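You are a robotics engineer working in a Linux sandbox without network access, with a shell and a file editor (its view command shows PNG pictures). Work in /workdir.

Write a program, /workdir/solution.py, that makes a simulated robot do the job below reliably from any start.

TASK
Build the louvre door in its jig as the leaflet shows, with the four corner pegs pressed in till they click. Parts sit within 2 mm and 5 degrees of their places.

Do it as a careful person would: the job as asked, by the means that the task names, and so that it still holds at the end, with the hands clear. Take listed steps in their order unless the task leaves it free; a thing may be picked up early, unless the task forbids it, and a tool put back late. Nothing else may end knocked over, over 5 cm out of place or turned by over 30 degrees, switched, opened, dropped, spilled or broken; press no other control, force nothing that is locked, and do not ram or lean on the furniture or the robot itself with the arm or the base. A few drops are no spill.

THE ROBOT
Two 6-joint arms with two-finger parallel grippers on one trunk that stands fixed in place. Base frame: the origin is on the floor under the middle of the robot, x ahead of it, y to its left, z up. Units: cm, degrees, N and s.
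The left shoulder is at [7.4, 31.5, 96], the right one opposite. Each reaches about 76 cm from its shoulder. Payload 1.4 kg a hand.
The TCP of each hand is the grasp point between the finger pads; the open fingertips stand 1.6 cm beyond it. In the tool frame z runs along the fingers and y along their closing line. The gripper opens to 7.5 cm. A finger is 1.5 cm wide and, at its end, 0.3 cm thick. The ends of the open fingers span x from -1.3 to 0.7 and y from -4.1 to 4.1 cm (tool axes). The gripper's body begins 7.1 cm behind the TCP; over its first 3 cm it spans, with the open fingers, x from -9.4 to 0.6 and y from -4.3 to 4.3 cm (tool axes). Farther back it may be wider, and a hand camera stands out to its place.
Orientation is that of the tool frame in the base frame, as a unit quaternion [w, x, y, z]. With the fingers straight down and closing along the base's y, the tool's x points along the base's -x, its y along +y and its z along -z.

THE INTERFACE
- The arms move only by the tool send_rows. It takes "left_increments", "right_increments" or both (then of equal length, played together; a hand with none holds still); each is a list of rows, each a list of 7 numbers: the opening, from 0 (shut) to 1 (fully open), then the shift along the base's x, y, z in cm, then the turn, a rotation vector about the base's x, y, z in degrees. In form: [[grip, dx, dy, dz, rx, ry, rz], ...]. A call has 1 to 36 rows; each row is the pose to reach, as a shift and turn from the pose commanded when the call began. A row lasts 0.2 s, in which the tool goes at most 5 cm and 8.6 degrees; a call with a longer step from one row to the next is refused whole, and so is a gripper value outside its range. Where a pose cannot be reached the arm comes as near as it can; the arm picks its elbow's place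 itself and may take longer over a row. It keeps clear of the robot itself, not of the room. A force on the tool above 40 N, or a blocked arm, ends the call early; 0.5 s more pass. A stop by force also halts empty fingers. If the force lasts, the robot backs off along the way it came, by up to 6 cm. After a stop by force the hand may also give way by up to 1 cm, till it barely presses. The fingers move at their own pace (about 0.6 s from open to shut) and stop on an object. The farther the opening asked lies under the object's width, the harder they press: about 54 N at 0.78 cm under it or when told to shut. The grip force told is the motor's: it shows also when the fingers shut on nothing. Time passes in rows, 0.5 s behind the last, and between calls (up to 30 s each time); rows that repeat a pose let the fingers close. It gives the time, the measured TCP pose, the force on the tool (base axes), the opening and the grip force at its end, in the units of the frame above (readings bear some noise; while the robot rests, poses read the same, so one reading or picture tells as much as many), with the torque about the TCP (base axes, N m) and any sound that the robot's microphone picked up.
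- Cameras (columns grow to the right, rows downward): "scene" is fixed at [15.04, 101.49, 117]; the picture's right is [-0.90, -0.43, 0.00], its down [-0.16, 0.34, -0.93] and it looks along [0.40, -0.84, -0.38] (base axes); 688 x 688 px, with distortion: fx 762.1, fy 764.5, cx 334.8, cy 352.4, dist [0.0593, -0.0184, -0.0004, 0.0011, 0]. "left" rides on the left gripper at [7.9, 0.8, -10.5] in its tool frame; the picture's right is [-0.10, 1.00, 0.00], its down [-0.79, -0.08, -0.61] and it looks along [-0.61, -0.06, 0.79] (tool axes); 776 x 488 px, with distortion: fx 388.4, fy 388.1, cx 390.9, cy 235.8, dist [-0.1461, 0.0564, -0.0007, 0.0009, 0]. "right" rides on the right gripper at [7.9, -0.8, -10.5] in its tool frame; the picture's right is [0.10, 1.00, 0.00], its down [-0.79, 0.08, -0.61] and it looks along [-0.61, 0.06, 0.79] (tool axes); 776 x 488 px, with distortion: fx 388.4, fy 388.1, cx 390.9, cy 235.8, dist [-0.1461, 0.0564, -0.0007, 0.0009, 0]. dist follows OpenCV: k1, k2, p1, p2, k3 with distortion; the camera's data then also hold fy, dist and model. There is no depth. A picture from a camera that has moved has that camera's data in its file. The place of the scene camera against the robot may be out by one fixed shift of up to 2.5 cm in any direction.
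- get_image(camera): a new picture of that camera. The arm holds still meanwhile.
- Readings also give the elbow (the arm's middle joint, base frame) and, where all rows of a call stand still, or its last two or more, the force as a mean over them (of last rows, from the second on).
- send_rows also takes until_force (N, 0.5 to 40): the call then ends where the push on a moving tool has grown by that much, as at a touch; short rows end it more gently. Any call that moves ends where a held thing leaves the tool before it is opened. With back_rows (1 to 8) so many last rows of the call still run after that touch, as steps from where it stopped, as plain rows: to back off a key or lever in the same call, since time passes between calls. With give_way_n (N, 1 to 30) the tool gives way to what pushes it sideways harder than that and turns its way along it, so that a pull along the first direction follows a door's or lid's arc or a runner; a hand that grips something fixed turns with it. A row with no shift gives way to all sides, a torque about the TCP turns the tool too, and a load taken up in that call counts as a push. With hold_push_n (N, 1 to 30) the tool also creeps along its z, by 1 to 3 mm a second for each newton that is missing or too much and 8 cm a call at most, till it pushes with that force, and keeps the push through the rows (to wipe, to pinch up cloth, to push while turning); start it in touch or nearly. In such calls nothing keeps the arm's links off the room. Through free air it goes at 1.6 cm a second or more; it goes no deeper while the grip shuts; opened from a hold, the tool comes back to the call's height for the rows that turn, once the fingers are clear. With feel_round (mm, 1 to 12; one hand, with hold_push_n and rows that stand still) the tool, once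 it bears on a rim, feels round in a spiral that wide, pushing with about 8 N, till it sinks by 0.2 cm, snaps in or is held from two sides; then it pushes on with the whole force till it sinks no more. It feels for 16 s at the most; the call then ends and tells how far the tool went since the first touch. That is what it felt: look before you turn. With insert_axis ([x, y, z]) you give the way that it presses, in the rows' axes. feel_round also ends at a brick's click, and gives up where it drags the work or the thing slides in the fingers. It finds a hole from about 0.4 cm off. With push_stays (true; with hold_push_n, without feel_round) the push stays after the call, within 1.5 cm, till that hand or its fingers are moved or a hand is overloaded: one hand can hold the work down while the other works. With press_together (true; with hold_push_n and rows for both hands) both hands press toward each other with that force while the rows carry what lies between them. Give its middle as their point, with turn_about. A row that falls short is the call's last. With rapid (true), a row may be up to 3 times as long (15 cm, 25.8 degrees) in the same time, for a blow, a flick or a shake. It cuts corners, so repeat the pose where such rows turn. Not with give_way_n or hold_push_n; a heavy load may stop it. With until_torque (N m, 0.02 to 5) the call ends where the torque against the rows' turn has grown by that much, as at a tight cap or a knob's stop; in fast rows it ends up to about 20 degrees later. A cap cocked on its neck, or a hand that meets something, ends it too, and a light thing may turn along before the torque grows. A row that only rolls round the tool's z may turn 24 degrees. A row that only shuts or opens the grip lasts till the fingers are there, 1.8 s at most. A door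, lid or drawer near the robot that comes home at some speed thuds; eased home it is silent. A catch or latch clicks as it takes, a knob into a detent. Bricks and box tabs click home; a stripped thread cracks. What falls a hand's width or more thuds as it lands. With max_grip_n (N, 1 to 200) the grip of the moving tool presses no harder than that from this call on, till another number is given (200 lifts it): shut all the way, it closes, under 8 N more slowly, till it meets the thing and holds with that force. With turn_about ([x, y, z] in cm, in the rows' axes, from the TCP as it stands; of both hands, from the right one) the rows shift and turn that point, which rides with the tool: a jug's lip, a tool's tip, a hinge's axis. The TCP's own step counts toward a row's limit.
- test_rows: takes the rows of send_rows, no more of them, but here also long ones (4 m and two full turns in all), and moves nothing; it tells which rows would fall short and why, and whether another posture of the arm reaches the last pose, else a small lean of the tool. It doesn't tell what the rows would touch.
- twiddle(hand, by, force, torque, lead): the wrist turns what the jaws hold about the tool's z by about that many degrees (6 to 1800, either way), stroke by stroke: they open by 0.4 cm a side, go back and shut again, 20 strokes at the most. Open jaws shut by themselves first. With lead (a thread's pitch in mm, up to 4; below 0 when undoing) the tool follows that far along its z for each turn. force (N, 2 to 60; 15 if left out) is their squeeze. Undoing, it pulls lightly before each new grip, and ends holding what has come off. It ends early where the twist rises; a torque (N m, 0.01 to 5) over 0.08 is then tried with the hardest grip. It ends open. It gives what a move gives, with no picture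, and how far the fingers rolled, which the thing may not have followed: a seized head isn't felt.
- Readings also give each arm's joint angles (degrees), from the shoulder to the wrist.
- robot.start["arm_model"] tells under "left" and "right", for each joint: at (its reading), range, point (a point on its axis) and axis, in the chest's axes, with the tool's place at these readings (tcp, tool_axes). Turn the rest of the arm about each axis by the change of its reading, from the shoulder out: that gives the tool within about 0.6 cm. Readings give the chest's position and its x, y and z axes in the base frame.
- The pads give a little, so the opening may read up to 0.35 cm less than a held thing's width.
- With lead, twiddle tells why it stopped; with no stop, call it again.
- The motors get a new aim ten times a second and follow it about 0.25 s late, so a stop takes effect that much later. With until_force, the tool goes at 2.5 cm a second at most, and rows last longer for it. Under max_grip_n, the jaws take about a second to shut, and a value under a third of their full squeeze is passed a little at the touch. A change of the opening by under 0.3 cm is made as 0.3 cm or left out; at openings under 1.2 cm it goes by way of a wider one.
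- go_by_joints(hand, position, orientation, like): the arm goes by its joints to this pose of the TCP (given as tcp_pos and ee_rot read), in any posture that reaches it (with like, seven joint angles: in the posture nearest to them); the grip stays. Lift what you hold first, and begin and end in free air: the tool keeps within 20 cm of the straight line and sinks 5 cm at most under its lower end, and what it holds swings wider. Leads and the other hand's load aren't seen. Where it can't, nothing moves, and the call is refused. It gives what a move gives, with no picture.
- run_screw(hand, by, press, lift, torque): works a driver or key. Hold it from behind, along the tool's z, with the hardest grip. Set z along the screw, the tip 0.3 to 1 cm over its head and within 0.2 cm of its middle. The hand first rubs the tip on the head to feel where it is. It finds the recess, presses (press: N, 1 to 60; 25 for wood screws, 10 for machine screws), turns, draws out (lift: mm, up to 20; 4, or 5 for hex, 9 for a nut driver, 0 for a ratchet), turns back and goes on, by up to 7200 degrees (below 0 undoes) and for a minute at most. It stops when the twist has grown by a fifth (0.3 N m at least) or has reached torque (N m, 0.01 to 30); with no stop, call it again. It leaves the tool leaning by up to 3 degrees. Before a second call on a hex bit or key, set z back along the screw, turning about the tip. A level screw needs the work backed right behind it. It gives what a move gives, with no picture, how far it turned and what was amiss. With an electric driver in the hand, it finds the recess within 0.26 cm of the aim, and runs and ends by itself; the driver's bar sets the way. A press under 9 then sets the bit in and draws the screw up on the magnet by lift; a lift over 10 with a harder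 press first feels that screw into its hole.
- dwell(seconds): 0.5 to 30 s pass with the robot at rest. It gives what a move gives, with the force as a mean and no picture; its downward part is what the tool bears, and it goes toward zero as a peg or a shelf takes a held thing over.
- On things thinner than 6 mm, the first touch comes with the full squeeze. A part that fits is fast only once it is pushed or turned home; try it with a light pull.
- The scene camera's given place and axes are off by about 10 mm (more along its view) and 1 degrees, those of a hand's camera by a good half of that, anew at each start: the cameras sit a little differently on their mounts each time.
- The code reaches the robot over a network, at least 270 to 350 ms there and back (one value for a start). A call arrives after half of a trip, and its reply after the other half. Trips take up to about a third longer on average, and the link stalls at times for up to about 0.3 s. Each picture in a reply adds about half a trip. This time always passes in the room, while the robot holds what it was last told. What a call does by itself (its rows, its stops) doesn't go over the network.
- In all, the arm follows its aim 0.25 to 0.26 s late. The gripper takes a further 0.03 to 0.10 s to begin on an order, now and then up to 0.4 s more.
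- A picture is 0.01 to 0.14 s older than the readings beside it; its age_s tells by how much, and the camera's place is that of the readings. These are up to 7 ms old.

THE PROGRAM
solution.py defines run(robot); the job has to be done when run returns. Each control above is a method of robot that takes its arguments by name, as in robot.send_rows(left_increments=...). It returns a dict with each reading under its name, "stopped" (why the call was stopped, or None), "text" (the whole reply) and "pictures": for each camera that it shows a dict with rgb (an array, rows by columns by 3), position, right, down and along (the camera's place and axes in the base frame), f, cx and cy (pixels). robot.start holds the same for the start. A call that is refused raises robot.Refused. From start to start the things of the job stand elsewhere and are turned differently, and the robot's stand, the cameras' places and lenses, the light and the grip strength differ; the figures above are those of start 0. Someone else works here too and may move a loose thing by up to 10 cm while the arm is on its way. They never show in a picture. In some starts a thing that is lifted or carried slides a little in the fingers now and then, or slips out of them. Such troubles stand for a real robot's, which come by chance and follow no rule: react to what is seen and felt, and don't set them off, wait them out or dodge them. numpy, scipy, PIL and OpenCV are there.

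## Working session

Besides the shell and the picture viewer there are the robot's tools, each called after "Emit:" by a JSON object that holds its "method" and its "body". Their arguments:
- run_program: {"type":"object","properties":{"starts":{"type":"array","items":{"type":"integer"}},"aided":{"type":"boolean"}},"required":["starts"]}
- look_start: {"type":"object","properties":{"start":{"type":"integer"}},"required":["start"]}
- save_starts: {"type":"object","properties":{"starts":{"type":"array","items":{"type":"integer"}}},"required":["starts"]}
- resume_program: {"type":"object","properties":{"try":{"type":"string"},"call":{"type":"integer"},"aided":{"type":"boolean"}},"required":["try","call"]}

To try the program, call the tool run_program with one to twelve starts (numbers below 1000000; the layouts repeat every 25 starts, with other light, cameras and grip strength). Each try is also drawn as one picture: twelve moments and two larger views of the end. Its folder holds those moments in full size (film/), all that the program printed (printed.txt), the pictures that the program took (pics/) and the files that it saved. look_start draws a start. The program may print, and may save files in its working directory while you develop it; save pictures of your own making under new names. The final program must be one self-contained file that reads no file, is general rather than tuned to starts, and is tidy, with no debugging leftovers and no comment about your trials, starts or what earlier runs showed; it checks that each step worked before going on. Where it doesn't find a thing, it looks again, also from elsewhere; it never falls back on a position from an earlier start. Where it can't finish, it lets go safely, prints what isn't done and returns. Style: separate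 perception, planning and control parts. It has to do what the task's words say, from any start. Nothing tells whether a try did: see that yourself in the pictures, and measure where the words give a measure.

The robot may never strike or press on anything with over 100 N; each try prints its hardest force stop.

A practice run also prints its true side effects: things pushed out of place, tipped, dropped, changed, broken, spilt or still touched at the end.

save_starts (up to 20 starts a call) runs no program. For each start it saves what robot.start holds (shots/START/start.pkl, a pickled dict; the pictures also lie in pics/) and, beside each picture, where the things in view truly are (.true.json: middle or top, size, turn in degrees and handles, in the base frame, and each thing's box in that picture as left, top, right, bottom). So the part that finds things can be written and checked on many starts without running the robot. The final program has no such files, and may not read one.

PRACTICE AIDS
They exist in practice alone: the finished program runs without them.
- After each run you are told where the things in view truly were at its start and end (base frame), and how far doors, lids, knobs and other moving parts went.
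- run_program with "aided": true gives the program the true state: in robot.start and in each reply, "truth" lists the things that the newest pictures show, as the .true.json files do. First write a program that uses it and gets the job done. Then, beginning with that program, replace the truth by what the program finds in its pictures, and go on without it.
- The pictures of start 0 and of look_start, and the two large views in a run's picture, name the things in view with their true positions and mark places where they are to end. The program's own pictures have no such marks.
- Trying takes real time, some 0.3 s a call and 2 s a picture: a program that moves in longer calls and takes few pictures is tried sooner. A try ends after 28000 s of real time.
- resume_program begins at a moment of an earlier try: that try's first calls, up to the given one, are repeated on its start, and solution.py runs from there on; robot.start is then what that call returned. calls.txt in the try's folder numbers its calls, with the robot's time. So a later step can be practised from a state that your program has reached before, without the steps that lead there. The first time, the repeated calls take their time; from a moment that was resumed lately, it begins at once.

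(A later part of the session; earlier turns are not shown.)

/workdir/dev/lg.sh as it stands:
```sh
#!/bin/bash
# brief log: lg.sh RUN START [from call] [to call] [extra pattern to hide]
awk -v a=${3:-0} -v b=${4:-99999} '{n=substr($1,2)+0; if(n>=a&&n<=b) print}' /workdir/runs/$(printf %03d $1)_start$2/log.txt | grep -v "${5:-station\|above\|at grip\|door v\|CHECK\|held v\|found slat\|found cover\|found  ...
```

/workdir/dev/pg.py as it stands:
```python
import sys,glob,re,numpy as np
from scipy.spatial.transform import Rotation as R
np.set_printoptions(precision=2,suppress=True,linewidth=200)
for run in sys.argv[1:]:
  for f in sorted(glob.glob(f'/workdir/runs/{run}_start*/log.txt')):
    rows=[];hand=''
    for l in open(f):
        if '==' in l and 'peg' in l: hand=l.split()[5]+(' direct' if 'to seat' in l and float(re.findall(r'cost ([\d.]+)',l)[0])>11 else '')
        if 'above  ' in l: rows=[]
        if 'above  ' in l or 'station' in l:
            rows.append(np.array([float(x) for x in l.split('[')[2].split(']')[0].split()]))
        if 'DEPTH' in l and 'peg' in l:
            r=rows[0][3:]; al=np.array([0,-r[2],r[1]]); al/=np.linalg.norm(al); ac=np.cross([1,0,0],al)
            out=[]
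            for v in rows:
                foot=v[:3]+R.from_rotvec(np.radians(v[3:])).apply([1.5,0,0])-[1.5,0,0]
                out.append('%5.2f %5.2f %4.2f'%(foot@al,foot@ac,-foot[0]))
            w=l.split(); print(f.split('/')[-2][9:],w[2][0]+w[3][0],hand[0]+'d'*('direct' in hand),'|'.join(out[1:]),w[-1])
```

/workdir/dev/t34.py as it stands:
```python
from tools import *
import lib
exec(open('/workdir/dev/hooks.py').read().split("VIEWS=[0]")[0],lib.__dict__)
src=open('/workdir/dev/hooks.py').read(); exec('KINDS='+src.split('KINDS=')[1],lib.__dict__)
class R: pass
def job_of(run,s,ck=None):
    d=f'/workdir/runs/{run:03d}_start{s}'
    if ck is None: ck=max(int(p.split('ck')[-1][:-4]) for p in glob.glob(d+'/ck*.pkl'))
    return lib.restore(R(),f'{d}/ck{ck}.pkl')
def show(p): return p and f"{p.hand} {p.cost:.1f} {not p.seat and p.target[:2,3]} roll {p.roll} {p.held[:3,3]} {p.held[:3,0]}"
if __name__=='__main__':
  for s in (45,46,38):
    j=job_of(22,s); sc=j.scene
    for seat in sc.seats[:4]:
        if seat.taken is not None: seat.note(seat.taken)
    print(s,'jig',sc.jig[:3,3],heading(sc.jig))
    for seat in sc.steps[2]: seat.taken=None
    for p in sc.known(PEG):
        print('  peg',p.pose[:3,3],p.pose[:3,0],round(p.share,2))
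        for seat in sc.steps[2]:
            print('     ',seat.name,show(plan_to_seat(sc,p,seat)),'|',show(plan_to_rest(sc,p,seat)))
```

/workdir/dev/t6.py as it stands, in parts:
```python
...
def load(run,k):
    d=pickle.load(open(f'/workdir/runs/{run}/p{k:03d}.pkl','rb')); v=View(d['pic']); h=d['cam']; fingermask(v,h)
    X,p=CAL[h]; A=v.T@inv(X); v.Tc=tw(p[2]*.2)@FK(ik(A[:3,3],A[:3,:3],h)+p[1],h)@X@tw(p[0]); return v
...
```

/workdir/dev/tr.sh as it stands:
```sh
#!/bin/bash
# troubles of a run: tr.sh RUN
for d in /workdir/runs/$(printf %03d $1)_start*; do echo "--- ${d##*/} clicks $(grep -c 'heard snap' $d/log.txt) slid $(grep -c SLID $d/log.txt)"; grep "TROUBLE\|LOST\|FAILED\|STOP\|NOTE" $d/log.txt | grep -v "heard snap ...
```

Emit:
{"method": "run_program", "body": {"starts": [177,207,183,192,199], "aided": true}}

```text
start 177: the program ran to its end; ended at 1748 s after 956 calls; force stops 0; side effects: none; picture: runs/047_start177/film.png
truly, at the start (base frame, cm): louvre jig middle [47.5, 14.0, 75.8], turned -90.0 degrees; left slotted stile middle [47.5, -5.5, 76.3], turned -90.0 degrees; lapped rail middle [47.5, -18.5, 76.3], turned 0.0 degrees; cover strip middle [44.8, 59.7, 76.0], turned -85.0 degrees; right slotted stile middle [47.5, -11.9, 76.3], turned -90.0 degrees; lapped rail middle [47.5, -24.9, 76.3], turned 0.0 degrees; cover strip middle [45.4, 54.0, 76.0], turned -85.0 degrees; louvre slat middle [32.6, 40.8, 76.4], turned -85.0 degrees; louvre slat middle [35.7, 41.1, 76.4], turned -85.0 degrees; louvre slat middle [38.8, 41.4, 76.4], turned -85.0 degrees; louvre slat middle [41.9, 41.7, 76.4], turned -85.0 degrees; louvre slat middle [45.0, 42.0, 76.4], turned -85.0 degrees; louvre slat middle [48.1, 42.3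, 76.4], turned -85.0 degrees; louvre slat middle [51.2, 42.6, 76.4], turned -85.0 degrees; louvre slat middle [54.2, 42.8, 76.4], turned -85.0 degrees; louvre slat middle [57.3, 43.1, 76.4], turned -85.0 degrees
truly, at the end (base frame, cm): louvre jig middle [41.6, 15.3, 75.8], turned -89.0 degrees; left slotted stile middle [41.5, 25.1, 78.0], turned -89.0 degrees; lapped rail middle [28.9, 15.2, 78.0], turned 91.0 degrees; cover strip middle [41.7, 5.6, 79.4], turned -90.0 degrees; right slotted stile middle [41.7, 5.6, 78.0], turned -90.0 degrees; lapped rail middle [54.3, 15.5, 78.0], turned -89.0 degrees; cover strip middle [41.5, 25.1, 79.4], turned -89.0 degrees; louvre slat middle [32.6, 15.3, 78.2], turned 91.0 degrees; louvre slat middle [50.6, 15.4, 78.2], turned 91.0 degrees; louvre slat middle [36.6, 15.3, 78.2], turned 91.0 degrees; louvre slat middle [48.6, 15.3, 78.2], turned 91.0 degrees; louvre slat middle [46.6, 15.3, 78.2], turned 91.0 degrees; louvre slat middle [44.6, 15.3, 78.2], turned 91.0 degrees; louvre slat middle [42.6, 15.3, 78.2], turned 91.0 degrees; louvre slat middle [40.6, 15.4, 78.2], turned 91.0 degrees; louvre slat middle [38.6, 15.4, 78.2], turned -89.0 degrees

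start 207: the program ran to its end; ended at 1673 s after 860 calls; force stops 0; side effects: none; picture: runs/047_start207/film.png
truly, at the start (base frame, cm): louvre jig middle [47.5, 14.0, 75.8], turned -90.0 degrees; left slotted stile middle [46.6, -5.2, 76.3], turned -89.0 degrees; lapped rail middle [57.9, -17.6, 76.3], turned -1.0 degrees; cover strip middle [47.7, 56.2, 76.0], turned 86.0 degrees; right slotted stile middle [46.7, -11.6, 76.3], turned -89.0 degrees; lapped rail middle [46.8, -24.6, 76.3], turned 1.0 degrees; cover strip middle [48.4, 51.0, 76.0], turned -92.0 degrees; louvre slat middle [34.0, 39.6, 76.4], turned -92.0 degrees; louvre slat middle [37.1, 39.5, 76.4], turned -92.0 degrees; louvre slat middle [40.2, 39.4, 76.4], turned -92.0 degrees; louvre slat middle [43.3, 39.3, 76.4], turned -92.0 degrees; louvre slat middle [46.4, 39.2, 76.4], turned -92.0 degrees; louvre slat middle [49.5, 39.1, 76.4], turned -92.0 degrees; louvre slat middle [52.6, 39.0, 76.4], turned -92.0 degrees; louvre slat middle [55.7, 38.9, 76.4], turned -92.0 degrees; louvre slat middle [58.8, 38.8, 76.4], turned -92.0 degrees
truly, at the end (base frame, cm): louvre jig middle [40.8, 13.8, 75.8], turned -90.0 degrees; left slotted stile middle [40.7, 23.5, 78.0], turned -90.0 degrees; lapped rail middle [28.1, 13.8, 78.0], turned 90.0 degrees; cover strip middle [40.8, 4.1, 79.4], turned 90.0 degrees; right slotted stile middle [40.8, 4.1, 78.0], turned -90.0 degrees; lapped rail middle [53.5, 13.8, 78.0], turned -90.0 degrees; cover strip middle [40.7, 23.5, 79.4], turned -90.0 degrees; louvre slat middle [31.8, 13.8, 78.2], turned 90.0 degrees; louvre slat middle [49.8, 13.8, 78.2], turned 90.0 degrees; louvre slat middle [47.8, 13.8, 78.2],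 turned 90.0 degrees; louvre slat middle [45.8, 13.8, 78.2], turned 90.0 degrees; louvre slat middle [43.8, 13.8, 78.2], turned 90.0 degrees; louvre slat middle [41.8, 13.8, 78.2], turned 90.0 degrees; louvre slat middle [39.8, 13.8, 78.2], turned 90.0 degrees; louvre slat middle [37.8, 13.8, 78.2], turned -90.0 degrees; louvre slat middle [35.8, 13.8, 78.2], turned -90.0 degrees

start 183: the program ran to its end; ended at 5386 s after 2276 calls; force stops 0; side effects: lv rail0 on the floor; picture: runs/047_start183/film.png
truly, at the start (base frame, cm): louvre jig middle [32.5, 14.0, 75.8], turned -90.0 degrees; left slotted stile middle [32.2, -4.8, 76.3], turned -90.0 degrees; lapped rail middle [32.3, -17.8, 76.3], turned 0.0 degrees; cover strip middle [21.7, 61.1, 74.9], turned -81.0 degrees; right slotted stile middle [32.2, -11.2, 76.3], turned -90.0 degrees; lapped rail middle [32.3, -24.2, 76.3], turned 0.0 degrees; cover strip middle [31.1, 53.0, 76.0], turned -82.0 degrees; louvre slat middle [18.8, 39.3, 76.4], turned -82.0 degrees; louvre slat middle [21.9, 39.8, 76.4], turned -82.0 degrees; louvre slat middle [25.0, 40.2, 76.4], turned -82.0 degrees; louvre slat middle [28.1, 40.6, 76.4], turned -82.0 degrees; louvre slat middle [31.1, 41.0, 76.4], turned -82.0 degrees; louvre slat middle [34.2, 41.4, 76.4], turned -82.0 degrees; louvre slat middle [37.3, 41.8, 76.4], turned -82.0 degrees; louvre slat middle [40.3, 42.2, 76.4], turned -82.0 degrees; louvre slat middle [43.4, 42.6, 76.4], turned -82.0 degrees
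truly, at the end (base frame, cm): louvre jig middle [37.6, 14.3, 75.8], turned -91.0 degrees; left slotted stile middle [37.9, 24.0, 78.0], turned -91.0 degrees; cover strip middle [37.4, 4.6, 79.4], turned -91.0 degrees; right slotted stile middle [37.4, 4.6, 78.0], turned -91.0 degrees; lapped rail middle [50.3, 14.0, 78.0], turned -91.0 degrees; cover strip middle [37.9, 24.0, 79.4], turned -91.0 degrees; louvre slat middle [30.6, 14.5, 78.2], turned -91.0 degrees; louvre slat middle [32.6, 14.4, 78.2], turned -91.0 degrees; louvre slat middle [28.6, 14.5, 78.2], turned 89.0 degrees; louvre slat middle [46.6, 14.1, 78.2], turned 89.0 degrees; louvre slat middle [44.6, 14.1, 78.2], turned 89.0 degrees; louvre slat middle [42.6, 14.2, 78.2], turned 89.0 degrees; louvre slat middle [40.6, 14.2, 78.2], turned 89.0 degrees; louvre slat middle [38.6, 14.3, 78.2], turned 89.0 degrees; louvre slat middle [36.6, 14.4, 78.2], turned 89.0 degrees; louvre slat middle [34.6, 14.4, 78.2], turned 89.0 degrees

start 192: the program ran to its end; ended at 1885 s after 985 calls; force stops 0; side effects: none; picture: runs/047_start192/film.png
truly, at the start (base frame, cm): louvre jig middle [32.5, 14.0, 75.8], turned -90.0 degrees; left slotted stile middle [32.4, -6.2, 76.3], turned -88.0 degrees; lapped rail middle [32.8, -19.1, 76.3], turned 2.0 degrees; cover strip middle [32.3, 59.9, 76.0], turned -95.0 degrees; right slotted stile middle [32.6, -12.5, 76.3], turned -88.0 degrees; lapped rail middle [33.0, -25.5, 76.3], turned 2.0 degrees; cover strip middle [31.8, 54.2, 76.0], turned -95.0 degrees; louvre slat middle [16.8, 43.5, 76.4], turned -95.0 degrees; louvre slat middle [19.9, 43.3, 76.4], turned -95.0 degrees; louvre slat middle [23.0, 43.0, 76.4], turned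 -95.0 degrees; louvre slat middle [26.1, 42.7, 76.4], turned -95.0 degrees; louvre slat middle [29.2, 42.4, 76.4], turned -95.0 degrees; louvre slat middle [32.3, 42.2, 76.4], turned -95.0 degrees; louvre slat middle [35.4, 41.9, 76.4], turned -95.0 degrees; louvre slat middle [38.4, 41.6, 76.4], turned -95.0 degrees; louvre slat middle [41.5, 41.3, 76.4], turned -95.0 degrees
truly, at the end (base frame, cm): louvre jig middle [41.2, 13.3, 75.8], turned -91.0 degrees; left slotted stile middle [41.4, 23.0, 78.0], turned -91.0 degrees; lapped rail middle [28.5, 13.6, 78.0], turned 89.0 degrees; cover strip middle [41.0, 3.6, 79.4], turned -91.0 degrees; right slotted stile middle [41.0, 3.6, 78.0], turned -91.0 degrees; lapped rail middle [53.9, 13.0, 78.0], turned -91.0 degrees; cover strip middle [41.4, 23.0, 79.4], turned -91.0 degrees; louvre slat middle [34.2, 13.5, 78.2], turned 89.0 degrees; louvre slat middle [36.2, 13.4, 78.2], turned 89.0 degrees; louvre slat middle [38.2, 13.4, 78.2], turned 89.0 degrees; louvre slat middle [32.2, 13.6, 78.2], turned 89.0 degrees; louvre slat middle [50.2, 13.1, 78.2], turned 89.0 degrees; louvre slat middle [48.2, 13.2, 78.2], turned 89.0 degrees; louvre slat middle [46.2, 13.2, 78.2], turned 89.0 degrees; louvre slat middle [44.2, 13.3, 78.2], turned 89.0 degrees; louvre slat middle [42.2, 13.3, 78.2], turned 89.0 degrees

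start 199: the program ran to its end; ended at 2006 s after 1063 calls; force stops 0; side effects: none; picture: runs/047_start199/film.png
truly, at the start (base frame, cm): louvre jig middle [32.5, 4.0, 75.8], turned -90.0 degrees; left slotted stile middle [32.5, -15.5, 76.3], turned -90.0 degrees; lapped rail middle [32.5, -28.5, 76.3], turned 0.0 degrees; cover strip middle [30.6, 48.9, 75.8], turned -74.0 degrees; right slotted stile middle [32.5, -21.9, 76.3], turned -90.0 degrees; cover strip middle [33.1, 41.6, 76.0], turned -90.0 degrees; louvre slat middle [19.1, 29.8, 76.4], turned -90.0 degrees; louvre slat middle [22.2, 29.8, 76.4], turned -90.0 degrees; louvre slat middle [25.3, 29.7, 76.4], turned -90.0 degrees; louvre slat middle [28.4, 29.7, 76.4], turned -90.0 degrees; louvre slat middle [31.5, 29.7, 76.4], turned -90.0 degrees; louvre slat middle [34.6, 29.7, 76.4], turned -90.0 degrees; louvre slat middle [37.7, 29.7, 76.4], turned -90.0 degrees; louvre slat middle [40.8, 29.6, 76.4], turned -90.0 degrees; louvre slat middle [43.9, 29.6, 76.4], turned -90.0 degrees; louvre slat middle [47.0, 29.6, 76.4], turned -90.0 degrees
truly, at the end (base frame, cm): louvre jig middle [40.8, 3.6, 75.8], turned -91.0 degrees; left slotted stile middle [41.0, 13.3, 78.0], turned -91.0 degrees; lapped rail middle [53.5, 3.3, 78.0], turned -91.0 degrees; cover strip middle [40.6, -6.1, 79.4], turned -91.0 degrees; right slotted stile middle [40.6, -6.1, 78.0], turned -91.0 degrees; lapped rail middle [28.1, 3.8, 78.0], turned 89.0 degrees; cover strip middle [41.0, 13.3, 79.4], turned -91.0 degrees; louvre slat middle [33.8, 3.7, 78.2], turned 89.0 degrees; louvre slat middle [35.8, 3.7, 78.2], turned -91.0 degrees; louvre slat middle [31.8, 3.8, 78.2],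 turned 89.0 degrees; louvre slat middle [49.8, 3.4, 78.2], turned -91.0 degrees; louvre slat middle [47.8, 3.5, 78.2], turned -91.0 degrees; louvre slat middle [45.8, 3.4, 78.2], turned -91.0 degrees; louvre slat middle [43.8, 3.6, 78.2], turned -91.0 degrees; louvre slat middle [41.8, 3.6, 78.2], turned 89.0 degrees; louvre slat middle [39.8, 3.6, 78.2], turned 89.0 degrees
```

```bash
cd /workdir; dev/tr.sh 47 12; tail -qn1 runs/047_start*/printed.txt; python3 dev/pg.py 047 | cut -c1-130
```

```text
--- 047_start177 clicks 4 slid 2
[72] NOTE 72 left hand out of reach, approached as far as the arm can row 2 (row 2: the arm would meet the rob
[78] STOP 78 stopped in row 11 (left hand): the arm was blocked (arm near the robot's body); the commanded pos
[78] NOTE 78 left hand out of reach, approached as far as the arm can row 10 (row 10: the arm would meet the r
[79] TROUBLE the arm was stopped on its way
[499] TROUBLE there is no peg in reach
[864] TROUBLE there is no slat in reach
--- 047_start183 clicks 4 slid 0
[149] TROUBLE the left stile does not sit right
[621] NOTE 621 left hand out of reach, approached as far as the arm can row 2 (row 2: the arm would meet the r
[624] NOTE 624 left hand out of reach, approached as far as the arm can row 3 (row 3: the arm would meet the r
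[631] NOTE 631 heard thud
[1797] LOST a slat was lost [18.94 39.56 76.5 ]
[1956] NOTE 1956 heard thud
[1989] TROUBLE the slat 9 does not go in
[2213] LOST a cover strip was lost [31.31 53.19 76.52]
--- 047_start192 clicks 4 slid 2
[73] TROUBLE the jig cannot be held anywhere
[94] TROUBLE the jig cannot be held anywhere
[123] TROUBLE the left stile does not sit right
[174] TROUBLE the left stile does not go in
[513] NOTE 513 left hand out of reach, approached as far as the arm can row 13 (row 13: the arm would meet the
[514] TROUBLE the arm was stopped on its way
[895] TROUBLE the slat 9 does not go in
[949] LOST a cover strip was lost [31.4 60.11 76.6 ]
--- 047_start199 clicks 4 slid 2
[138] TROUBLE the jig cannot be held anywhere
[540] TROUBLE there is no peg in reach
[901] STOP 901 stopped in row 16 (left hand): the held thing left the tool; the commanded pose is now the meas
[902] LOST a slat was lost [30.94 4.12 90.43]
[1034] TROUBLE the right cover strip does not go in
--- 047_start207 clicks 4 slid 2
[69] NOTE 69 left hand out of reach, approached as far as the arm can row 1 (row 1: the arm would meet the rob
[129] LOST a right stile was lost [ 47.07 -10.67 76.17]
177 fl l -0.40 -0.14 0.80| 0.08  0.10 0.43| 0.05  0.03 0.27|-0.16  0.01 -0.68|-0.25 -0.06 -0.82 -0.29
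177 fr l -0.41  0.13 0.90| 0.15 -0.11 0.50|-0.05 -0.41 0.20|-0.21 -0.30 -0.85|-0.32 -0.31 -0.96 -0.27
177 nl l -0.15 -0.21 0.68| 0.06 -0.12 0.60|-0.01 -0.32 0.45|-0.36 -0.34 -0.55|-0.46 -0.39 -0.64 -0.25
177 nr l -0.25 -0.08 0.82| 0.06  0.10 0.63| 0.03  0.01 0.51|-0.23 -0.04 -0.42|-0.25 -0.04 -0.48 -0.21
183 fl l -0.30  0.06 1.17| 0.26  0.16 0.76| 0.28  0.14 0.71| 0.14  0.12 -0.13|-0.04  0.06 -0.21 -0.18
183 fr l -0.39  0.13 0.81| 0.03 -0.05 0.44| 0.09  0.01 0.37|-0.13 -0.08 -0.68|-0.13  0.01 -0.71 -0.22
183 nl l -0.33  0.05 0.85| 0.10  0.09 0.54| 0.26  0.19 0.39| 0.15  0.16 -0.24| 0.05  0.20 -0.49 -0.19
183 nr r -0.22  0.06 0.69| 0.06 -0.13 0.37| 0.02 -0.16 0.21| 0.02 -0.20 -0.43|-0.00 -0.11 -0.43 -0.26
192 fl l -0.43  0.04 0.77|-0.09 -0.22 0.46|-0.13 -0.16 0.35|-0.22 -0.20 -0.58|-0.26 -0.16 -0.61 -0.29
192 fr l -0.34  0.13 0.87|-0.02 -0.18 0.51| 0.06 -0.14 0.43|-0.15 -0.04 -0.40|-0.17 -0.06 -0.48 -0.33
192 nl l -0.28 -0.04 0.88| 0.10  0.14 0.53| 0.24  0.10 0.34| 0.18  0.10 0.00| 0.12  0.13 -0.14 -0.01
192 nr r -0.51  0.06 1.00| 0.20 -0.22 0.57| 0.13 -0.17 0.42| 0.01 -0.24 -0.60|-0.03 -0.19 -0.67 -0.29
199 fl l -0.30  0.16 1.06|-0.11 -0.24 0.60|-0.08 -0.16 0.54|-0.25 -0.11 -0.27|-0.25 -0.05 -0.28 -0.1
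199 fr r -0.39 -0.15 0.87|-0.02  0.07 0.54|-0.07 -0.02 0.43|-0.09  0.03 -0.06|-0.15 -0.01 -0.08 0.08
199 nl rd -0.41  0.08 1.08| 0.10 -0.28 0.63| 0.14 -0.23 0.49|-0.04 -0.15 -0.46|-0.09 -0.13 -0.50 -0.3
199 nr r -0.40  0.03 0.87|-0.01 -0.14 0.50| 0.08 -0.14 0.35|-0.08 -0.15 -0.28|-0.11 -0.12 -0.33 -0.17
207 fl l -0.34  0.30 0.99| 0.09  0.03 0.53|-0.09  0.08 0.43|-0.12  0.01 -0.58|-0.16  0.03 -0.66 -0.22
207 fr l -0.23  0.23 0.94| 0.14 -0.01 0.59| 0.08  0.06 0.53|-0.17  0.00 -0.45|-0.17  0.10 -0.46 -0.25
207 nl l -0.32 -0.03 0.70| 0.09  0.13 0.35| 0.12  0.03 0.24| 0.10  0.19 -0.22| 0.07  0.12 -0.40 -0.3
207 nr rd -0.47  0.02 0.91|-0.06 -0.08 0.59|-0.02 -0.08 0.41|-0.18 -0.20 -0.66|-0.25 -0.18 -0.74 -0.17
```

```bash
cd /workdir; dev/lg.sh 47 183 560 700 "station\|above\|at grip\|CHECK\|either\|in seat\|press" | head -70; cat runs/047_start183/printed.txt
```

```text
[562] strained v129 n=139 s=0.89 [-0.04 -0.14 0.05 0.12 -0.5 -0.01]
[562] DEPTH near right peg -0.26 -0.26
[566] door v130 n=227 s=0.86 [-0.04 0.14 0.01 0.18 -0.01 0.16]
[566] RESULT near right peg v130 (31, 1.0, ([ 0.62, 0.01, 0.02, 0.04, 0.35, -0.2 ]), (-0.31))
[569] door v131 n=293 s=0.84 [0.08 0.1 0.07 0.08 0.13 0. ]
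[580] NOTE 580 heard snap
[583] door v132 n=278 s=0.80 [-0.01 -0.11 0.1 0.12 0.13 0.1 ]
[583] RESULT near right peg v132 (26, 0.74, ([ 1.7 , 0.02, -0. , 0.04, 0.32, -0.53]), (-0.31))
[583] jig [36.23 13.79] -0.1 miss 3.4
[585] door v133 n=192 s=0.91 [-0.04 -0.01 0.03 0.3 0.1 0.06]
[589] haul 0.0 [0. 0. 0.] [0. 0. 0.] [0.3, 0.1, 0.1]
[590] haul 0.2 [ 1.53 -0.13 -0.05] [ 1.02 -0.09 -0.04] [-6.6, 0.0, 3.9]
[591] haul 0.2 [ 3.37 -0.27 -0.13] [ 1.23 -0.09 -0.05] [-7.7, -3.2, 4.8]
[592] haul 0.0 [ 5.34 -0.4 -0.21] [ 1.32 -0.09 -0.05] [-9.2, -1.3, 4.1]
[593] haul -0.1 [ 7.27 -0.51 -0.3 ] [ 1.29 -0.08 -0.06] [-11.4, -3.6, 6.7]
[594] haul -0.2 [ 9.24 -0.64 -0.39] [ 1.31 -0.09 -0.06] [-14.1, 1.1, 3.9]
[595] haul 0.8 [ 9.54 -0.82 -0.44] [ 0.2 -0.12 -0.03] [-11.2, -0.9, 0.7]
[596] haul 1.4 [10.44 -0.99 -0.49] [ 0.6 -0.12 -0.04] [-10.8, 1.7, 1.7]
[597] haul 2.3 [10.94 -1.2 -0.59] [ 0.34 -0.14 -0.06] [-14.4, 1.5, 2.3]
[598] haul 2.3 [12.49 -1.4 -0.71] [ 1.03 -0.13 -0.08] [-16.8, 1.5, 6.2]
[599] haul 2.4 [13.91 -1.6 -0.81] [ 0.95 -0.13 -0.07] [-16.4, 2.0, 5.3]
[600] haul 4.4 [12.27 -1.52 -1.05] [-1.1 0.05 -0.16] [-9.2, 0.4, 4.0]
[605] find jig [(448, 0.83, [41.4, 13.6]), (108, 0.23, [27.6, -10.4]), (117, 0.28, [67.9, 17.4]), (449, 0.84, [41.4, 13.6])]
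[605] jig [41.35 13.65] -0.2 miss 1.8
[607] door v135 n=188 s=0.93 [ 0.1 0.08 -0.01 0.28 0.15 -0.3 ]
[613] haul 0.0 [0. 0. 0.] [0. 0. 0.] [-0.1, 0.3, 1.8]
[614] haul 0.2 [-1.42 0.3 -0.13] [-0.94 0.2 -0.09] [3.2, 0.4, -1.1]
[615] haul 0.3 [-3.14 0.6 -0.35] [-1.15 0.2 -0.14] [5.2, -1.0, -0.1]
[616] haul 0.2 [-4.99 0.94 -0.64] [-1.23 0.22 -0.2 ] [8.6, -3.4, 0.2]
[617] haul 0.1 [-6.91 1.29 -0.96] [-1.28 0.23 -0.21] [8.3, -1.5, 0.8]
[618] haul 0.1 [-8.78 1.6 -1.32] [-1.25 0.21 -0.24] [10.3, 0.0, 0.3]
[619] haul -0.0 [-10.71 1.94 -1.66] [-1.29 0.22 -0.23] [12.3, -0.7, 0.9]
[620] haul 0.0 [-12.43 2.1 -1.94] [-1.15 0.11 -0.19] [13.7, 0.2, 0.8]
[621] NOTE 621 left hand out of reach, approached as far as the arm can row 2 (row 2: the arm would meet the robot's body; short by 0.7 cm and 1.0 degrees)
[624] NOTE 624 left hand out of reach, approached as far as the arm can row 3 (row 3: the arm would meet the robot's body; short by 0.6 cm and 0.0 degrees)
[626] find jig [(357, 0.56, [37.6, 14.1]), (120, 0.22, [30.9, -13.4]), (59, 0.24, [57.7, 2.5]), (358, 0.56, [37.6, 14.1])]
[629] find jig [(438, 0.84, [37.8, 14.1]), (83, 0.23, [61.5, -23.3]), (199, 0.41, [71.8, -2.0]), (437, 0.84, [37.8, 14.1])]
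[629] jig [37.78 14.09] -1.4 miss 2.2
[631] NOTE 631 heard thud
[632] door v138 n=161 s=0.71 [-0.14 0.28 -0.03 0.12 0.1 -0.15]
[639] haul 0.0 [0. 0. 0.] [0. 0. 0.] [0.5, -0.2, -0.6]
[640] haul 1.2 [ 0.1 0.26 -0.01] [ 0.06 0.17 -0. ] [-1.8, 1.2, 1.0]
[641] haul 2.2 [ 0.16 0.3 -0.11] [ 0.04 0.03 -0.07] [-0.4, 0.8, -1.2]
[646] find jig [(413, 0.81, [37.7, 14.2]), (128, 0.25, [27.4, -10.3]), (150, 0.3, [66.3, 16.7]), (413, 0.81, [37.7, 14.2])]
[646] jig [37.71 14.23] -1.4 miss 2.3
[648] door v140 n=173 s=0.79 [ 0.16 0.14 -0.06 0.29 0.15 -0.19]
[652] haul 0.0 [0. 0. 0.] [0. 0. 0.] [-0.5, 0.5, 0.6]
[653] haul 1.3 [-0.06 0.26 0.1 ] [-0.04 0.18 0.07] [-1.7, 1.3, 0.4]
[654] haul 2.0 [0.08 0.13 0.16] [ 0.09 -0.09 0.04] [-2.5, 2.6, 0.3]
[659] find jig [(429, 0.84, [37.7, 14.2]), (112, 0.23, [27.4, -14.0]), (148, 0.33, [66.6, 15.8]), (429, 0.84, [37.7, 14.2])]
[659] jig [37.72 14.26] -1.3 miss 2.3
[661] door v142 n=169 s=0.79 [ 0.17 0.13 -0.04 0.29 0.13 -0.26]
[667] haul 0.0 [0. 0. 0.] [0. 0. 0.] [-0.2, 0.1, 0.6]
[668] haul 1.2 [0. 0.2 0.07] [0. 0.13 0.04] [-2.9, 1.3, 0.5]
[669] haul 2.0 [0.22 0.31 0.02] [ 0.14 0.07 -0.03] [-2.1, 0.1, -0.3]
[674] find jig [(426, 0.84, [37.6, 14.2]), (112, 0.23, [27.3, -14.1]), (157, 0.36, [56.6, 40.2]), (425, 0.83, [37.6, 14.2])]
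[674] jig [37.66 14.23] -1.3 miss 2.3
[676] door v144 n=158 s=0.78 [ 0.2 0.15 -0.11 0.37 0.2 -0.35]
[679] haul 0.0 [0. 0. 0.] [0. 0. 0.] [0.9, -0.1, -0.1]
[680] haul 1.3 [-0.1 -0.05 -0.07] [-0.07 -0.03 -0.04] [-2.0, 1.5, -0.4]
[681] haul 2.1 [-0.08 -0.09 -0.15] [ 0.02 -0.02 -0.06] [-0.9, -0.2, 0.0]
[686] find jig [(422, 0.83, [37.7, 14.2]), (111, 0.23, [27.4, -14.0]), (87, 0.34, [34.5, 34.5]), (421, 0.83, [37.7, 14.2])]
[686] jig [37.7 14.26] -1.3 miss 2.3
[688] door v146 n=172 s=0.80 [ 0.16 0.12 -0.04 0.23 0.09 -0.26]
[691] haul 0.0 [0. 0. 0.] [0. 0. 0.] [-0.4, -0.8, 0.3]
[692] haul 1.2 [0.08 0.11 0.14] [0.05 0.07 0.1 ] [-1.1, 0.8, 0.1]
[693] haul 2.1 [0.01 0.08 0.26] [-0.05 -0.02 0.07] [-0.5, -0.2, 0.1]
[698] find jig [(427, 0.83, [37.7, 14.2]), (107, 0.21, [27.4, -10.2]), (105, 0.25, [55.8, 40.3]), (426, 0.83, [37.7, 14.2])]
[698] == slat 10 left cost 0.2 to seat [25.13 40.28 76.47] roll 0 held [-3.04 -0. 1.9 ] [-1. -0. -0.09]
[700] part v148 116 0.76 [-0.57 0.06 0.04 0.42 0.12 0.54]
```

View /workdir/runs/047_start183/film.png

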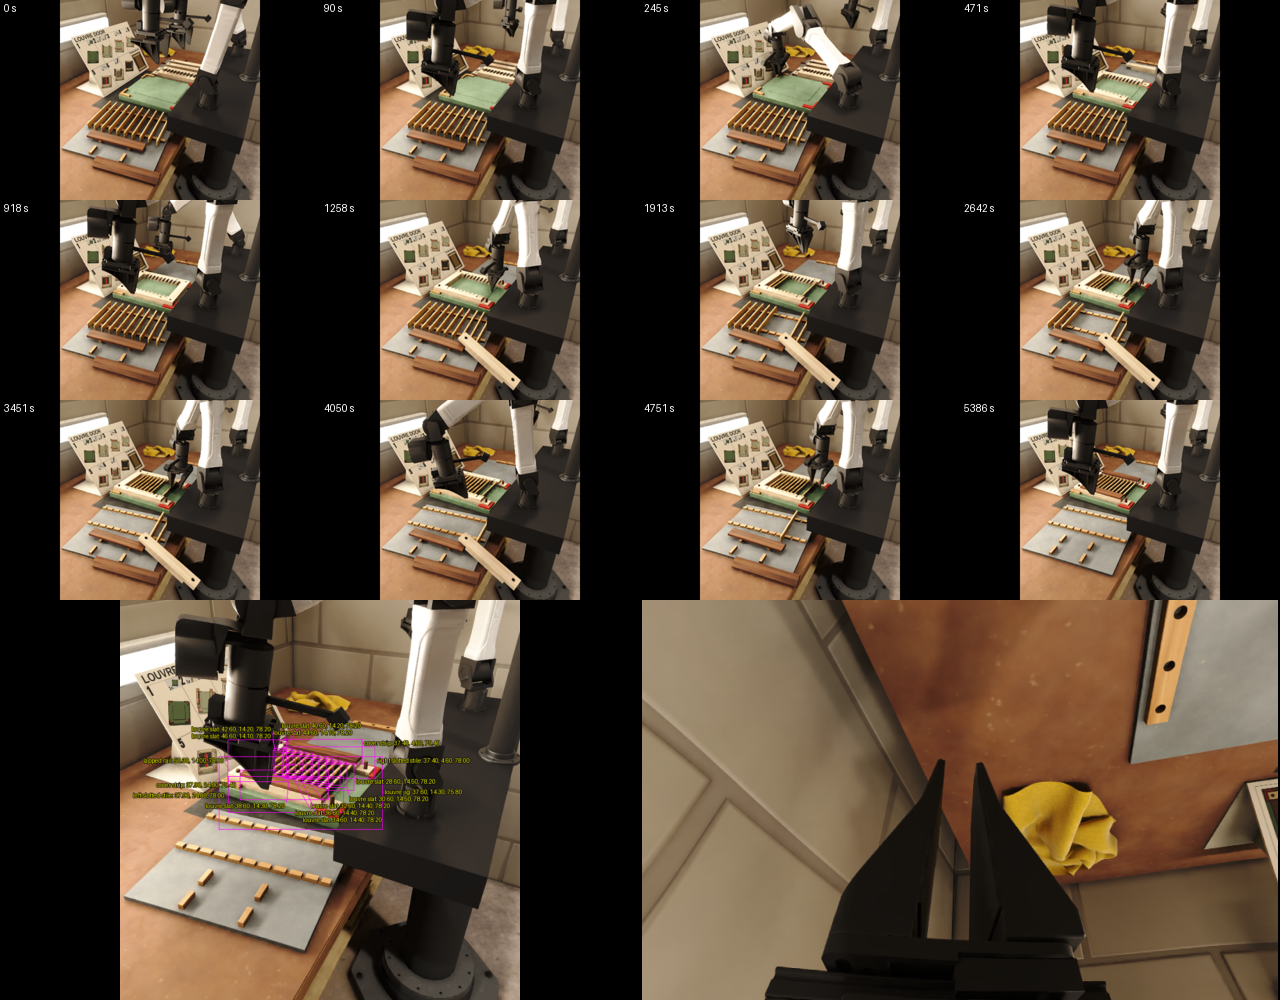

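```bash
cd /workdir/dev; cat t60.py | head -20; python3 - <<'EOF'
import pickle,cv2,numpy as np
ims=[]
for k in (135,136,137,138):
    d=pickle.load(open(f'/workdir/runs/047_start183/v{k:03d}.pkl','rb')); im=cv2.imdecode(d['pic']['png'],1)[:,:,::-1]
    ims.append(cv2.resize(im,None,fx=0.75,fy=0.75)); print(k,d['call'],d['hand'],d['opening'],d['tool'][:3].round(2).tolist())
cv2.imwrite('/tmp/a.png',np.vstack([np.hstack(ims[:2]),np.hstack(ims[2:])]))
EOF
```

```text
from t34 import *
# run:start:view -> zoom round the fingertips
ims=[]
for a in sys.argv[1:]:
    r,s,k=a.split(':'); v=load_view((int(r),int(s)),int(k))
    c=v.pixels(apply(v.tool,np.array([0,0,2.0]))).round().astype(int)
    i=v.rgb[max(0,c[1]-110):c[1]+70,c[0]-90:c[0]+90]; i=cv2.resize(i,None,fx=3,fy=3,interpolation=cv2.INTER_CUBIC); cv2.putText(i,a,(5,20),0,.7,(255,0,255),2)
    ims.append(i)
save('/tmp/a.png',ims,3)
135 607 left 4.76 [[-0.0, 1.0, 0.0, 28.58], [1.0, 0.0, -0.01, 13.48], [-0.01, 0.0, -1.0, 83.61]]
136 626 left 3.57 [[-0.92, 0.38, -0.07, 26.39], [0.38, 0.91, -0.17, 19.54], [-0.0, -0.18, -0.98, 99.89]]
137 629 right 1.33 [[-0.89, -0.42, 0.16, 35.23], [-0.42, 0.91, 0.07, -1.89], [-0.18, -0.0, -0.98, 98.17]]
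138 632 left 4.79 [[-0.02, 0.98, -0.19, 20.06], [1.0, 0.04, 0.09, 17.27], [0.09, -0.18, -0.98, 84.79]]
```

View /tmp/a.png

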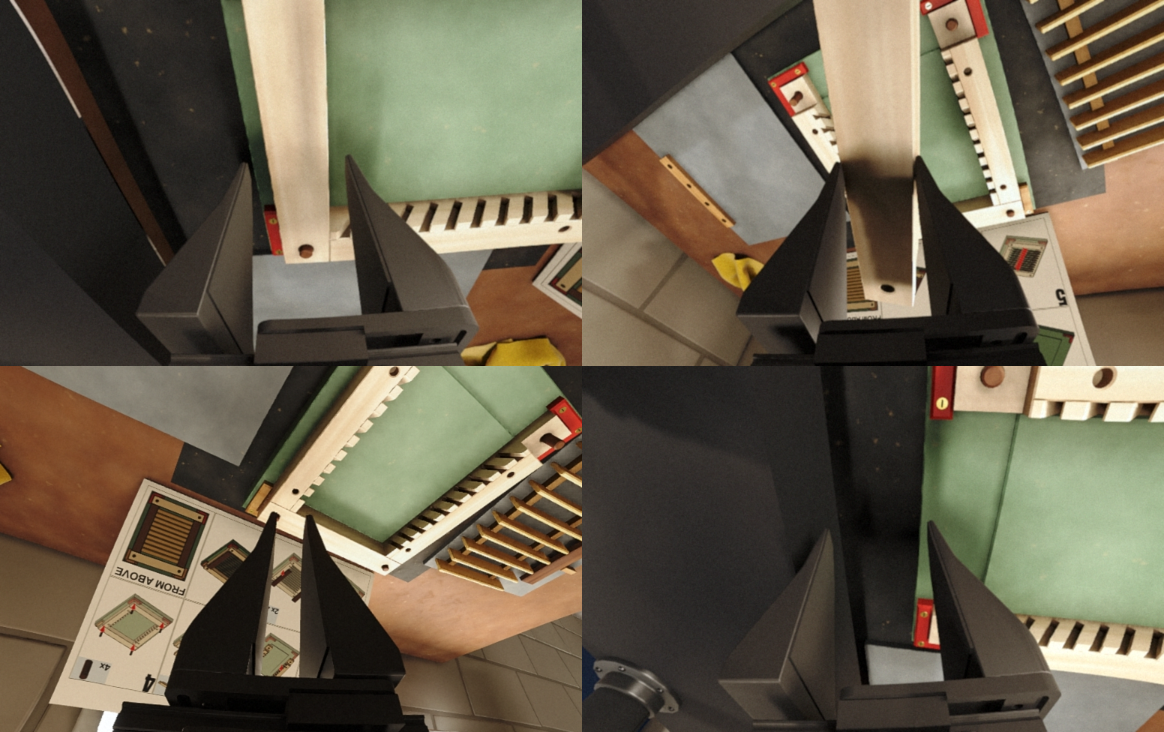

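```bash
cd /workdir; dev/lg.sh 47 177 53 100 "CHECK\|either\|found" | head -40; dev/lg.sh 47 192 505 520 "CHECK\|either\|found"; cd dev; python3 - <<'EOF'
import pickle,glob,numpy as np
np.set_printoptions(precision=1,suppress=True,linewidth=200)
for s,a,b in ((177,53,85),(207,53,75),(192,505,520)):
  for f in sorted(glob.glob(f'/workdir/runs/047_start{s}/v*.pkl')):
    d=pickle.load(open(f,'rb'))
    if a<d['call']<b: print(s,f[-8:],d['call'],d['hand'],d['tool'][:3,3],d['reading'][:3,3],'x',d['tool'][:3,0],'z',d['tool'][:3,2],d['opening'])
    if d['call']>b: break
EOF
```

```text
[53] jig [46.65 15.43] 2.1 miss 6.5
[56] door v25 n=74 s=0.86 [ 0.04 -0.03 -0.04 0.04 0.05 -0.09]
[63] haul 0.0 [0. 0. 0.] [0. 0. 0.] [-0.4, 0.5, 3.4]
[64] haul 0.2 [-1.56 0.06 -0.17] [-1.04 0.04 -0.11] [5.8, 0.3, -5.1]
[65] haul 0.3 [-3.13 0.2 -0.31] [-1.05 0.09 -0.09] [7.0, -0.2, 0.5]
[66] haul 0.5 [-4.69 0.25 -0.43] [-1.04 0.03 -0.08] [5.5, -2.3, 0.3]
[67] haul 1.0 [-5.72 0.58 -0.5 ] [-0.69 0.22 -0.05] [4.8, -0.4, 0.3]
[68] haul 1.4 [-6.89 0.78 -0.56] [-0.78 0.13 -0.04] [8.8, -0.9, 0.4]
[69] haul 2.1 [-7.7 0.94 -0.65] [-0.54 0.11 -0.06] [7.5, -2.4, 0.1]
[70] haul 3.0 [-8.05 1.2 -0.6 ] [-0.23 0.18 0.03] [8.6, -0.9, 1.9]
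[71] haul 4.2 [-8.09 1.31 -0.47] [-0.03 0.07 0.09] [9.0, -1.5, -0.1]
[72] NOTE 72 left hand out of reach, approached as far as the arm can row 2 (row 2: the arm would meet the robot's body; short by 0.6 cm and 0.0 degrees)
[77] find jig [(237, 0.79, [41.9, 16.1]), (46, 0.5, [29.9, 45.4]), (50, 0.36, [50.0, -10.6]), (235, 0.78, [41.9, 16.1])]
[77] jig [41.93 16.11] 5.2 miss 2.9
[78] STOP 78 stopped in row 11 (left hand): the arm was blocked (arm near the robot's body); the commanded pose is now the measured one
[78] NOTE 78 left hand out of reach, approached as far as the arm can row 10 (row 10: the arm would meet the robot's body; short by 0.6 cm and 1.0 degrees)
[79] TROUBLE the arm was stopped on its way
[79] jig [41.93 16.11] 5.2 miss 1.8
[81] door v27 n=67 s=0.85 [ 0.17 0.15 0.04 -0.12 0.17 0.16]
[87] haul 0.0 [0. 0. 0.] [0. 0. 0.] [1.0, -0.4, 1.2]
[88] haul 0.2 [-1.42 0.54 -0.09] [-0.95 0.36 -0.06] [5.1, -1.1, -2.0]
[89] haul 0.3 [-2.91 1.21 -0.16] [-0.99 0.45 -0.05] [6.1, -2.5, -0.2]
[90] haul 0.6 [-4.15 1.78 -0.2 ] [-0.82 0.38 -0.02] [7.0, -1.1, -0.2]
[91] haul 1.0 [-5.07 2.19 -0.2 ] [-0.62 0.28 -0. ] [6.1, -0.2, -0.4]
[92] haul 1.3 [-5.55 2.4 -0.15] [-0.32 0.14 0.03] [5.8, -0.1, -0.6]
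[93] haul 1.8 [-5.46 2.17 -0.21] [ 0.06 -0.15 -0.04] [6.3, -3.2, -1.2]
[98] find jig [(187, 0.82, [40.6, 16.6]), (80, 0.32, [43.4, -5.8]), (73, 0.52, [39.6, 37.6]), (185, 0.81, [40.6, 16.6])]
[98] jig [40.58 16.57] 2.8 miss 0.9
[98] == left stile left cost 1.4 to seat [47.31 -4.26 76.27] roll 0 held [-2.45 0. 2.11] [-0.97 0. 0.26]
[100] part v29 83 0.92 [ 0.22 -0.11 0.16 -0.14 -0.13 -0.08]
[505] station [-0.28 -0.67 -0.09 -0.33 0.34 16.55]
[506] station [ 0. -0.19 -0.09 -0.14 0.29 0.5 ]
[507] station [ 0.14 -0.1 -0.12 0.13 0.35 -0.63]
[508] strained v118 n=122 s=0.80 [ 0.05 0.29 0.05 0.25 -0.45 -0.03]
[508] DEPTH near left peg -0.1 -0.01
[512] door v119 n=273 s=0.84 [ 0.05 0.06 0.18 0.02 0.06 -0.13]
[512] in seat [(21, 0.68)]
[512] RESULT near left peg v119 (21, 0.68, ([-0.34, 0. , -0.01, 0.03, 0.13, 0.2 ]), (0.34))
[513] NOTE 513 left hand out of reach, approached as far as the arm can row 13 (row 13: the arm would meet the robot's body; short by 0.1 cm and 8.0 degrees)
[514] TROUBLE the arm was stopped on its way
[516] door v120 n=411 s=0.82 [-0.13 -0.04 0.01 -0.09 0. -0.2 ]
[520] press 3.3 [-0.23 -0.09 -0.09] [0.2, -0.4, 1.6]
177 v025.pkl 56 left [31.  24.1 82.9] [32.3 22.9 83.3] x [ 0. -1.  0.] z [-0. -0. -1.] 2.41
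177 v026.pkl 77 left [24.5 20.1 98. ] [25.2 18.1 98.1] x [-0.9  0.5 -0.1] z [ 0.2  0.2 -1. ] 1.29
177 v027.pkl 81 left [27.7  5.1 83.2] [27.4  2.6 83.4] x [-0.1  1.  -0. ] z [-0. -0. -1.] 2.41
207 v025.pkl 56 left [31.8 24.  83. ] [32.2 23.2 83. ] x [ 0. -1.  0.] z [ 0. -0. -1.] 2.43
207 v026.pkl 74 left [24.6 19.5 98.2] [24.8 18.2 98.2] x [-0.9  0.5 -0.1] z [ 0.2  0.2 -1. ] 1.28
192 v118.pkl 508 left [23.  24.6 81.8] [23.2 25.1 81.1] x [-0.  -0.7  0.7] z [-0.  -0.7 -0.7] 0.84
192 v119.pkl 512 left [23.2 24.6 86.4] [23.5 25.1 85.7] x [-0.  -0.7  0.7] z [-0.  -0.7 -0.7] 2.14
192 v120.pkl 516 left [22.8 23.6 86.1] [24.1 23.6 86.2] x [-0.9  0.3 -0.1] z [ 0.1 -0.  -1. ] 0.0
```

```bash
cd /workdir; sed -n 1,58p src/c_arm.py; grep -n "FINGER_" src/b_shapes.py | head -5
```

```text
# ======================================================================================
# Arm model
# ======================================================================================

SIDE = {"left": 1, "right": -1}
JOINT_LOW = np.array([-148.0, -88, 2, -88, 2, -118])
JOINT_HIGH = np.array([173.0, 118, 175, 88, 178, 118])
JOINT_STIFFNESS = np.array([90.0, 110, 85, 10, 10, 10])  # N m per radian
SHOULDER_OFFSET, UPPER_ARM, FOREARM, ELBOW_BEND, WRIST_LINK = 2.0, 26.4, 25.225, 13.76, 7.4
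WRIST_TO_TCP = np.array([4.4, 0, 16.6])


def arm_base(hand):
    return np.array([6.0, 30.0 * SIDE[hand], 96.0])


def arm_points(hand, joints):
    """Shoulder, elbow, wrist pitch joint and wrist middle, and the tool's axes."""
    side = SIDE[hand]
    swing = rot(z=-side * joints[0])
    pitches = np.radians([joints[1], joints[1] + joints[2] - ELBOW_BEND, joints[1] + joints[2] + joints[3]])
    links = np.array([UPPER_ARM, FOREARM, WRIST_LINK])[:, None] * np.c_[np.sin(pitches), np.zeros(3), np.cos(pitches)]
    points = np.cumsum(np.vstack([[SHOULDER_OFFSET, 0, 0], links]), 0) @ swing.T + arm_base(hand)
    axes = swing @ rot(y=np.degrees(pitches[2])) @ rot(x=-side * (joints[4] - 90)) @ rot(z=-side * joints[5])
    return points, axes


def forward(hand, joints):
    points, axes = arm_points(hand, joints)
    return pose(points[3] + axes @ WRIST_TO_TCP, axes)


def backward(hand, tools):
    """Joint angles for one tool pose or an array of them; the elbow is straight where it is out of reach."""
    side, axes = SIDE[hand], tools[..., :3, :3]
    wrist = tools[..., :3, 3] - axes @ WRIST_TO_TCP - arm_base(hand)
    swing = np.arctan2(wrist[..., 1], wrist[..., 0])
    cos, sin = np.cos(swing)[..., None], np.sin(swing)[..., None]
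    outward, across = cos * axes[..., 0, :] + sin * axes[..., 1, :], cos * axes[..., 1, :] - sin * axes[..., 0, :]
    pitch = np.arctan2(outward[..., 2], axes[..., 2, 2]) % (2 * np.pi)
    out = np.hypot(wrist[..., 0], wrist[..., 1]) - SHOULDER_OFFSET - WRIST_LINK * np.sin(pitch)
    up = wrist[..., 2] - WRIST_LINK * np.cos(pitch)
    bend = np.clip((out ** 2 + up ** 2 - UPPER_ARM ** 2 - FOREARM ** 2) / (2 * UPPER_ARM * FOREARM), -1, 1)
    elbow = np.arccos(bend)
    lift = np.arctan2(out, up) - np.arctan2(FOREARM * np.sin(elbow), UPPER_ARM + FOREARM * bend)
    elbow = elbow + np.radians(ELBOW_BEND)
    return np.degrees(np.stack([-side * swing, lift, elbow, pitch - lift - elbow,
                                np.pi / 2 + side * np.arcsin(np.clip(across[..., 2], -1, 1)),
                                -side * np.arctan2(across[..., 0], across[..., 1])], -1))


def give(hand, joints, force):
    """By how much the soft joints yield when the fingertips push with this force."""
    tips = np.array([apply(forward(hand, joints + step), (0, 0, FINGER_TIP)) for step in np.vstack([np.zeros(6), np.eye(6) * 0.01])])
    torques = np.degrees(tips[1:] - tips[0]) @ force
    return np.degrees(torques / JOINT_STIFFNESS)
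177:FINGER_TIP, FINGER_FRONT, FINGER_REAR = 1.6, 0.6, -0.72
179:FINGER_SECTIONS = [(1.6, -0.72, 0.28), (-1.1, -3.0, 0.75), (-5.0, -6.4, 2.4), (-6.1, -9.4, 2.4)]
186:        rings = [np.array([(x, side * (opening / 2 + y), z) for x in (FINGER_FRONT, rear) for y in (0, thick)])
187:                 for z, rear, thick in FINGER_SECTIONS]
201:        front, tip = at(FINGER_FRONT, 0, FINGER_TIP), at(FINGER_FRONT, 0.278, FINGER_TIP)
```

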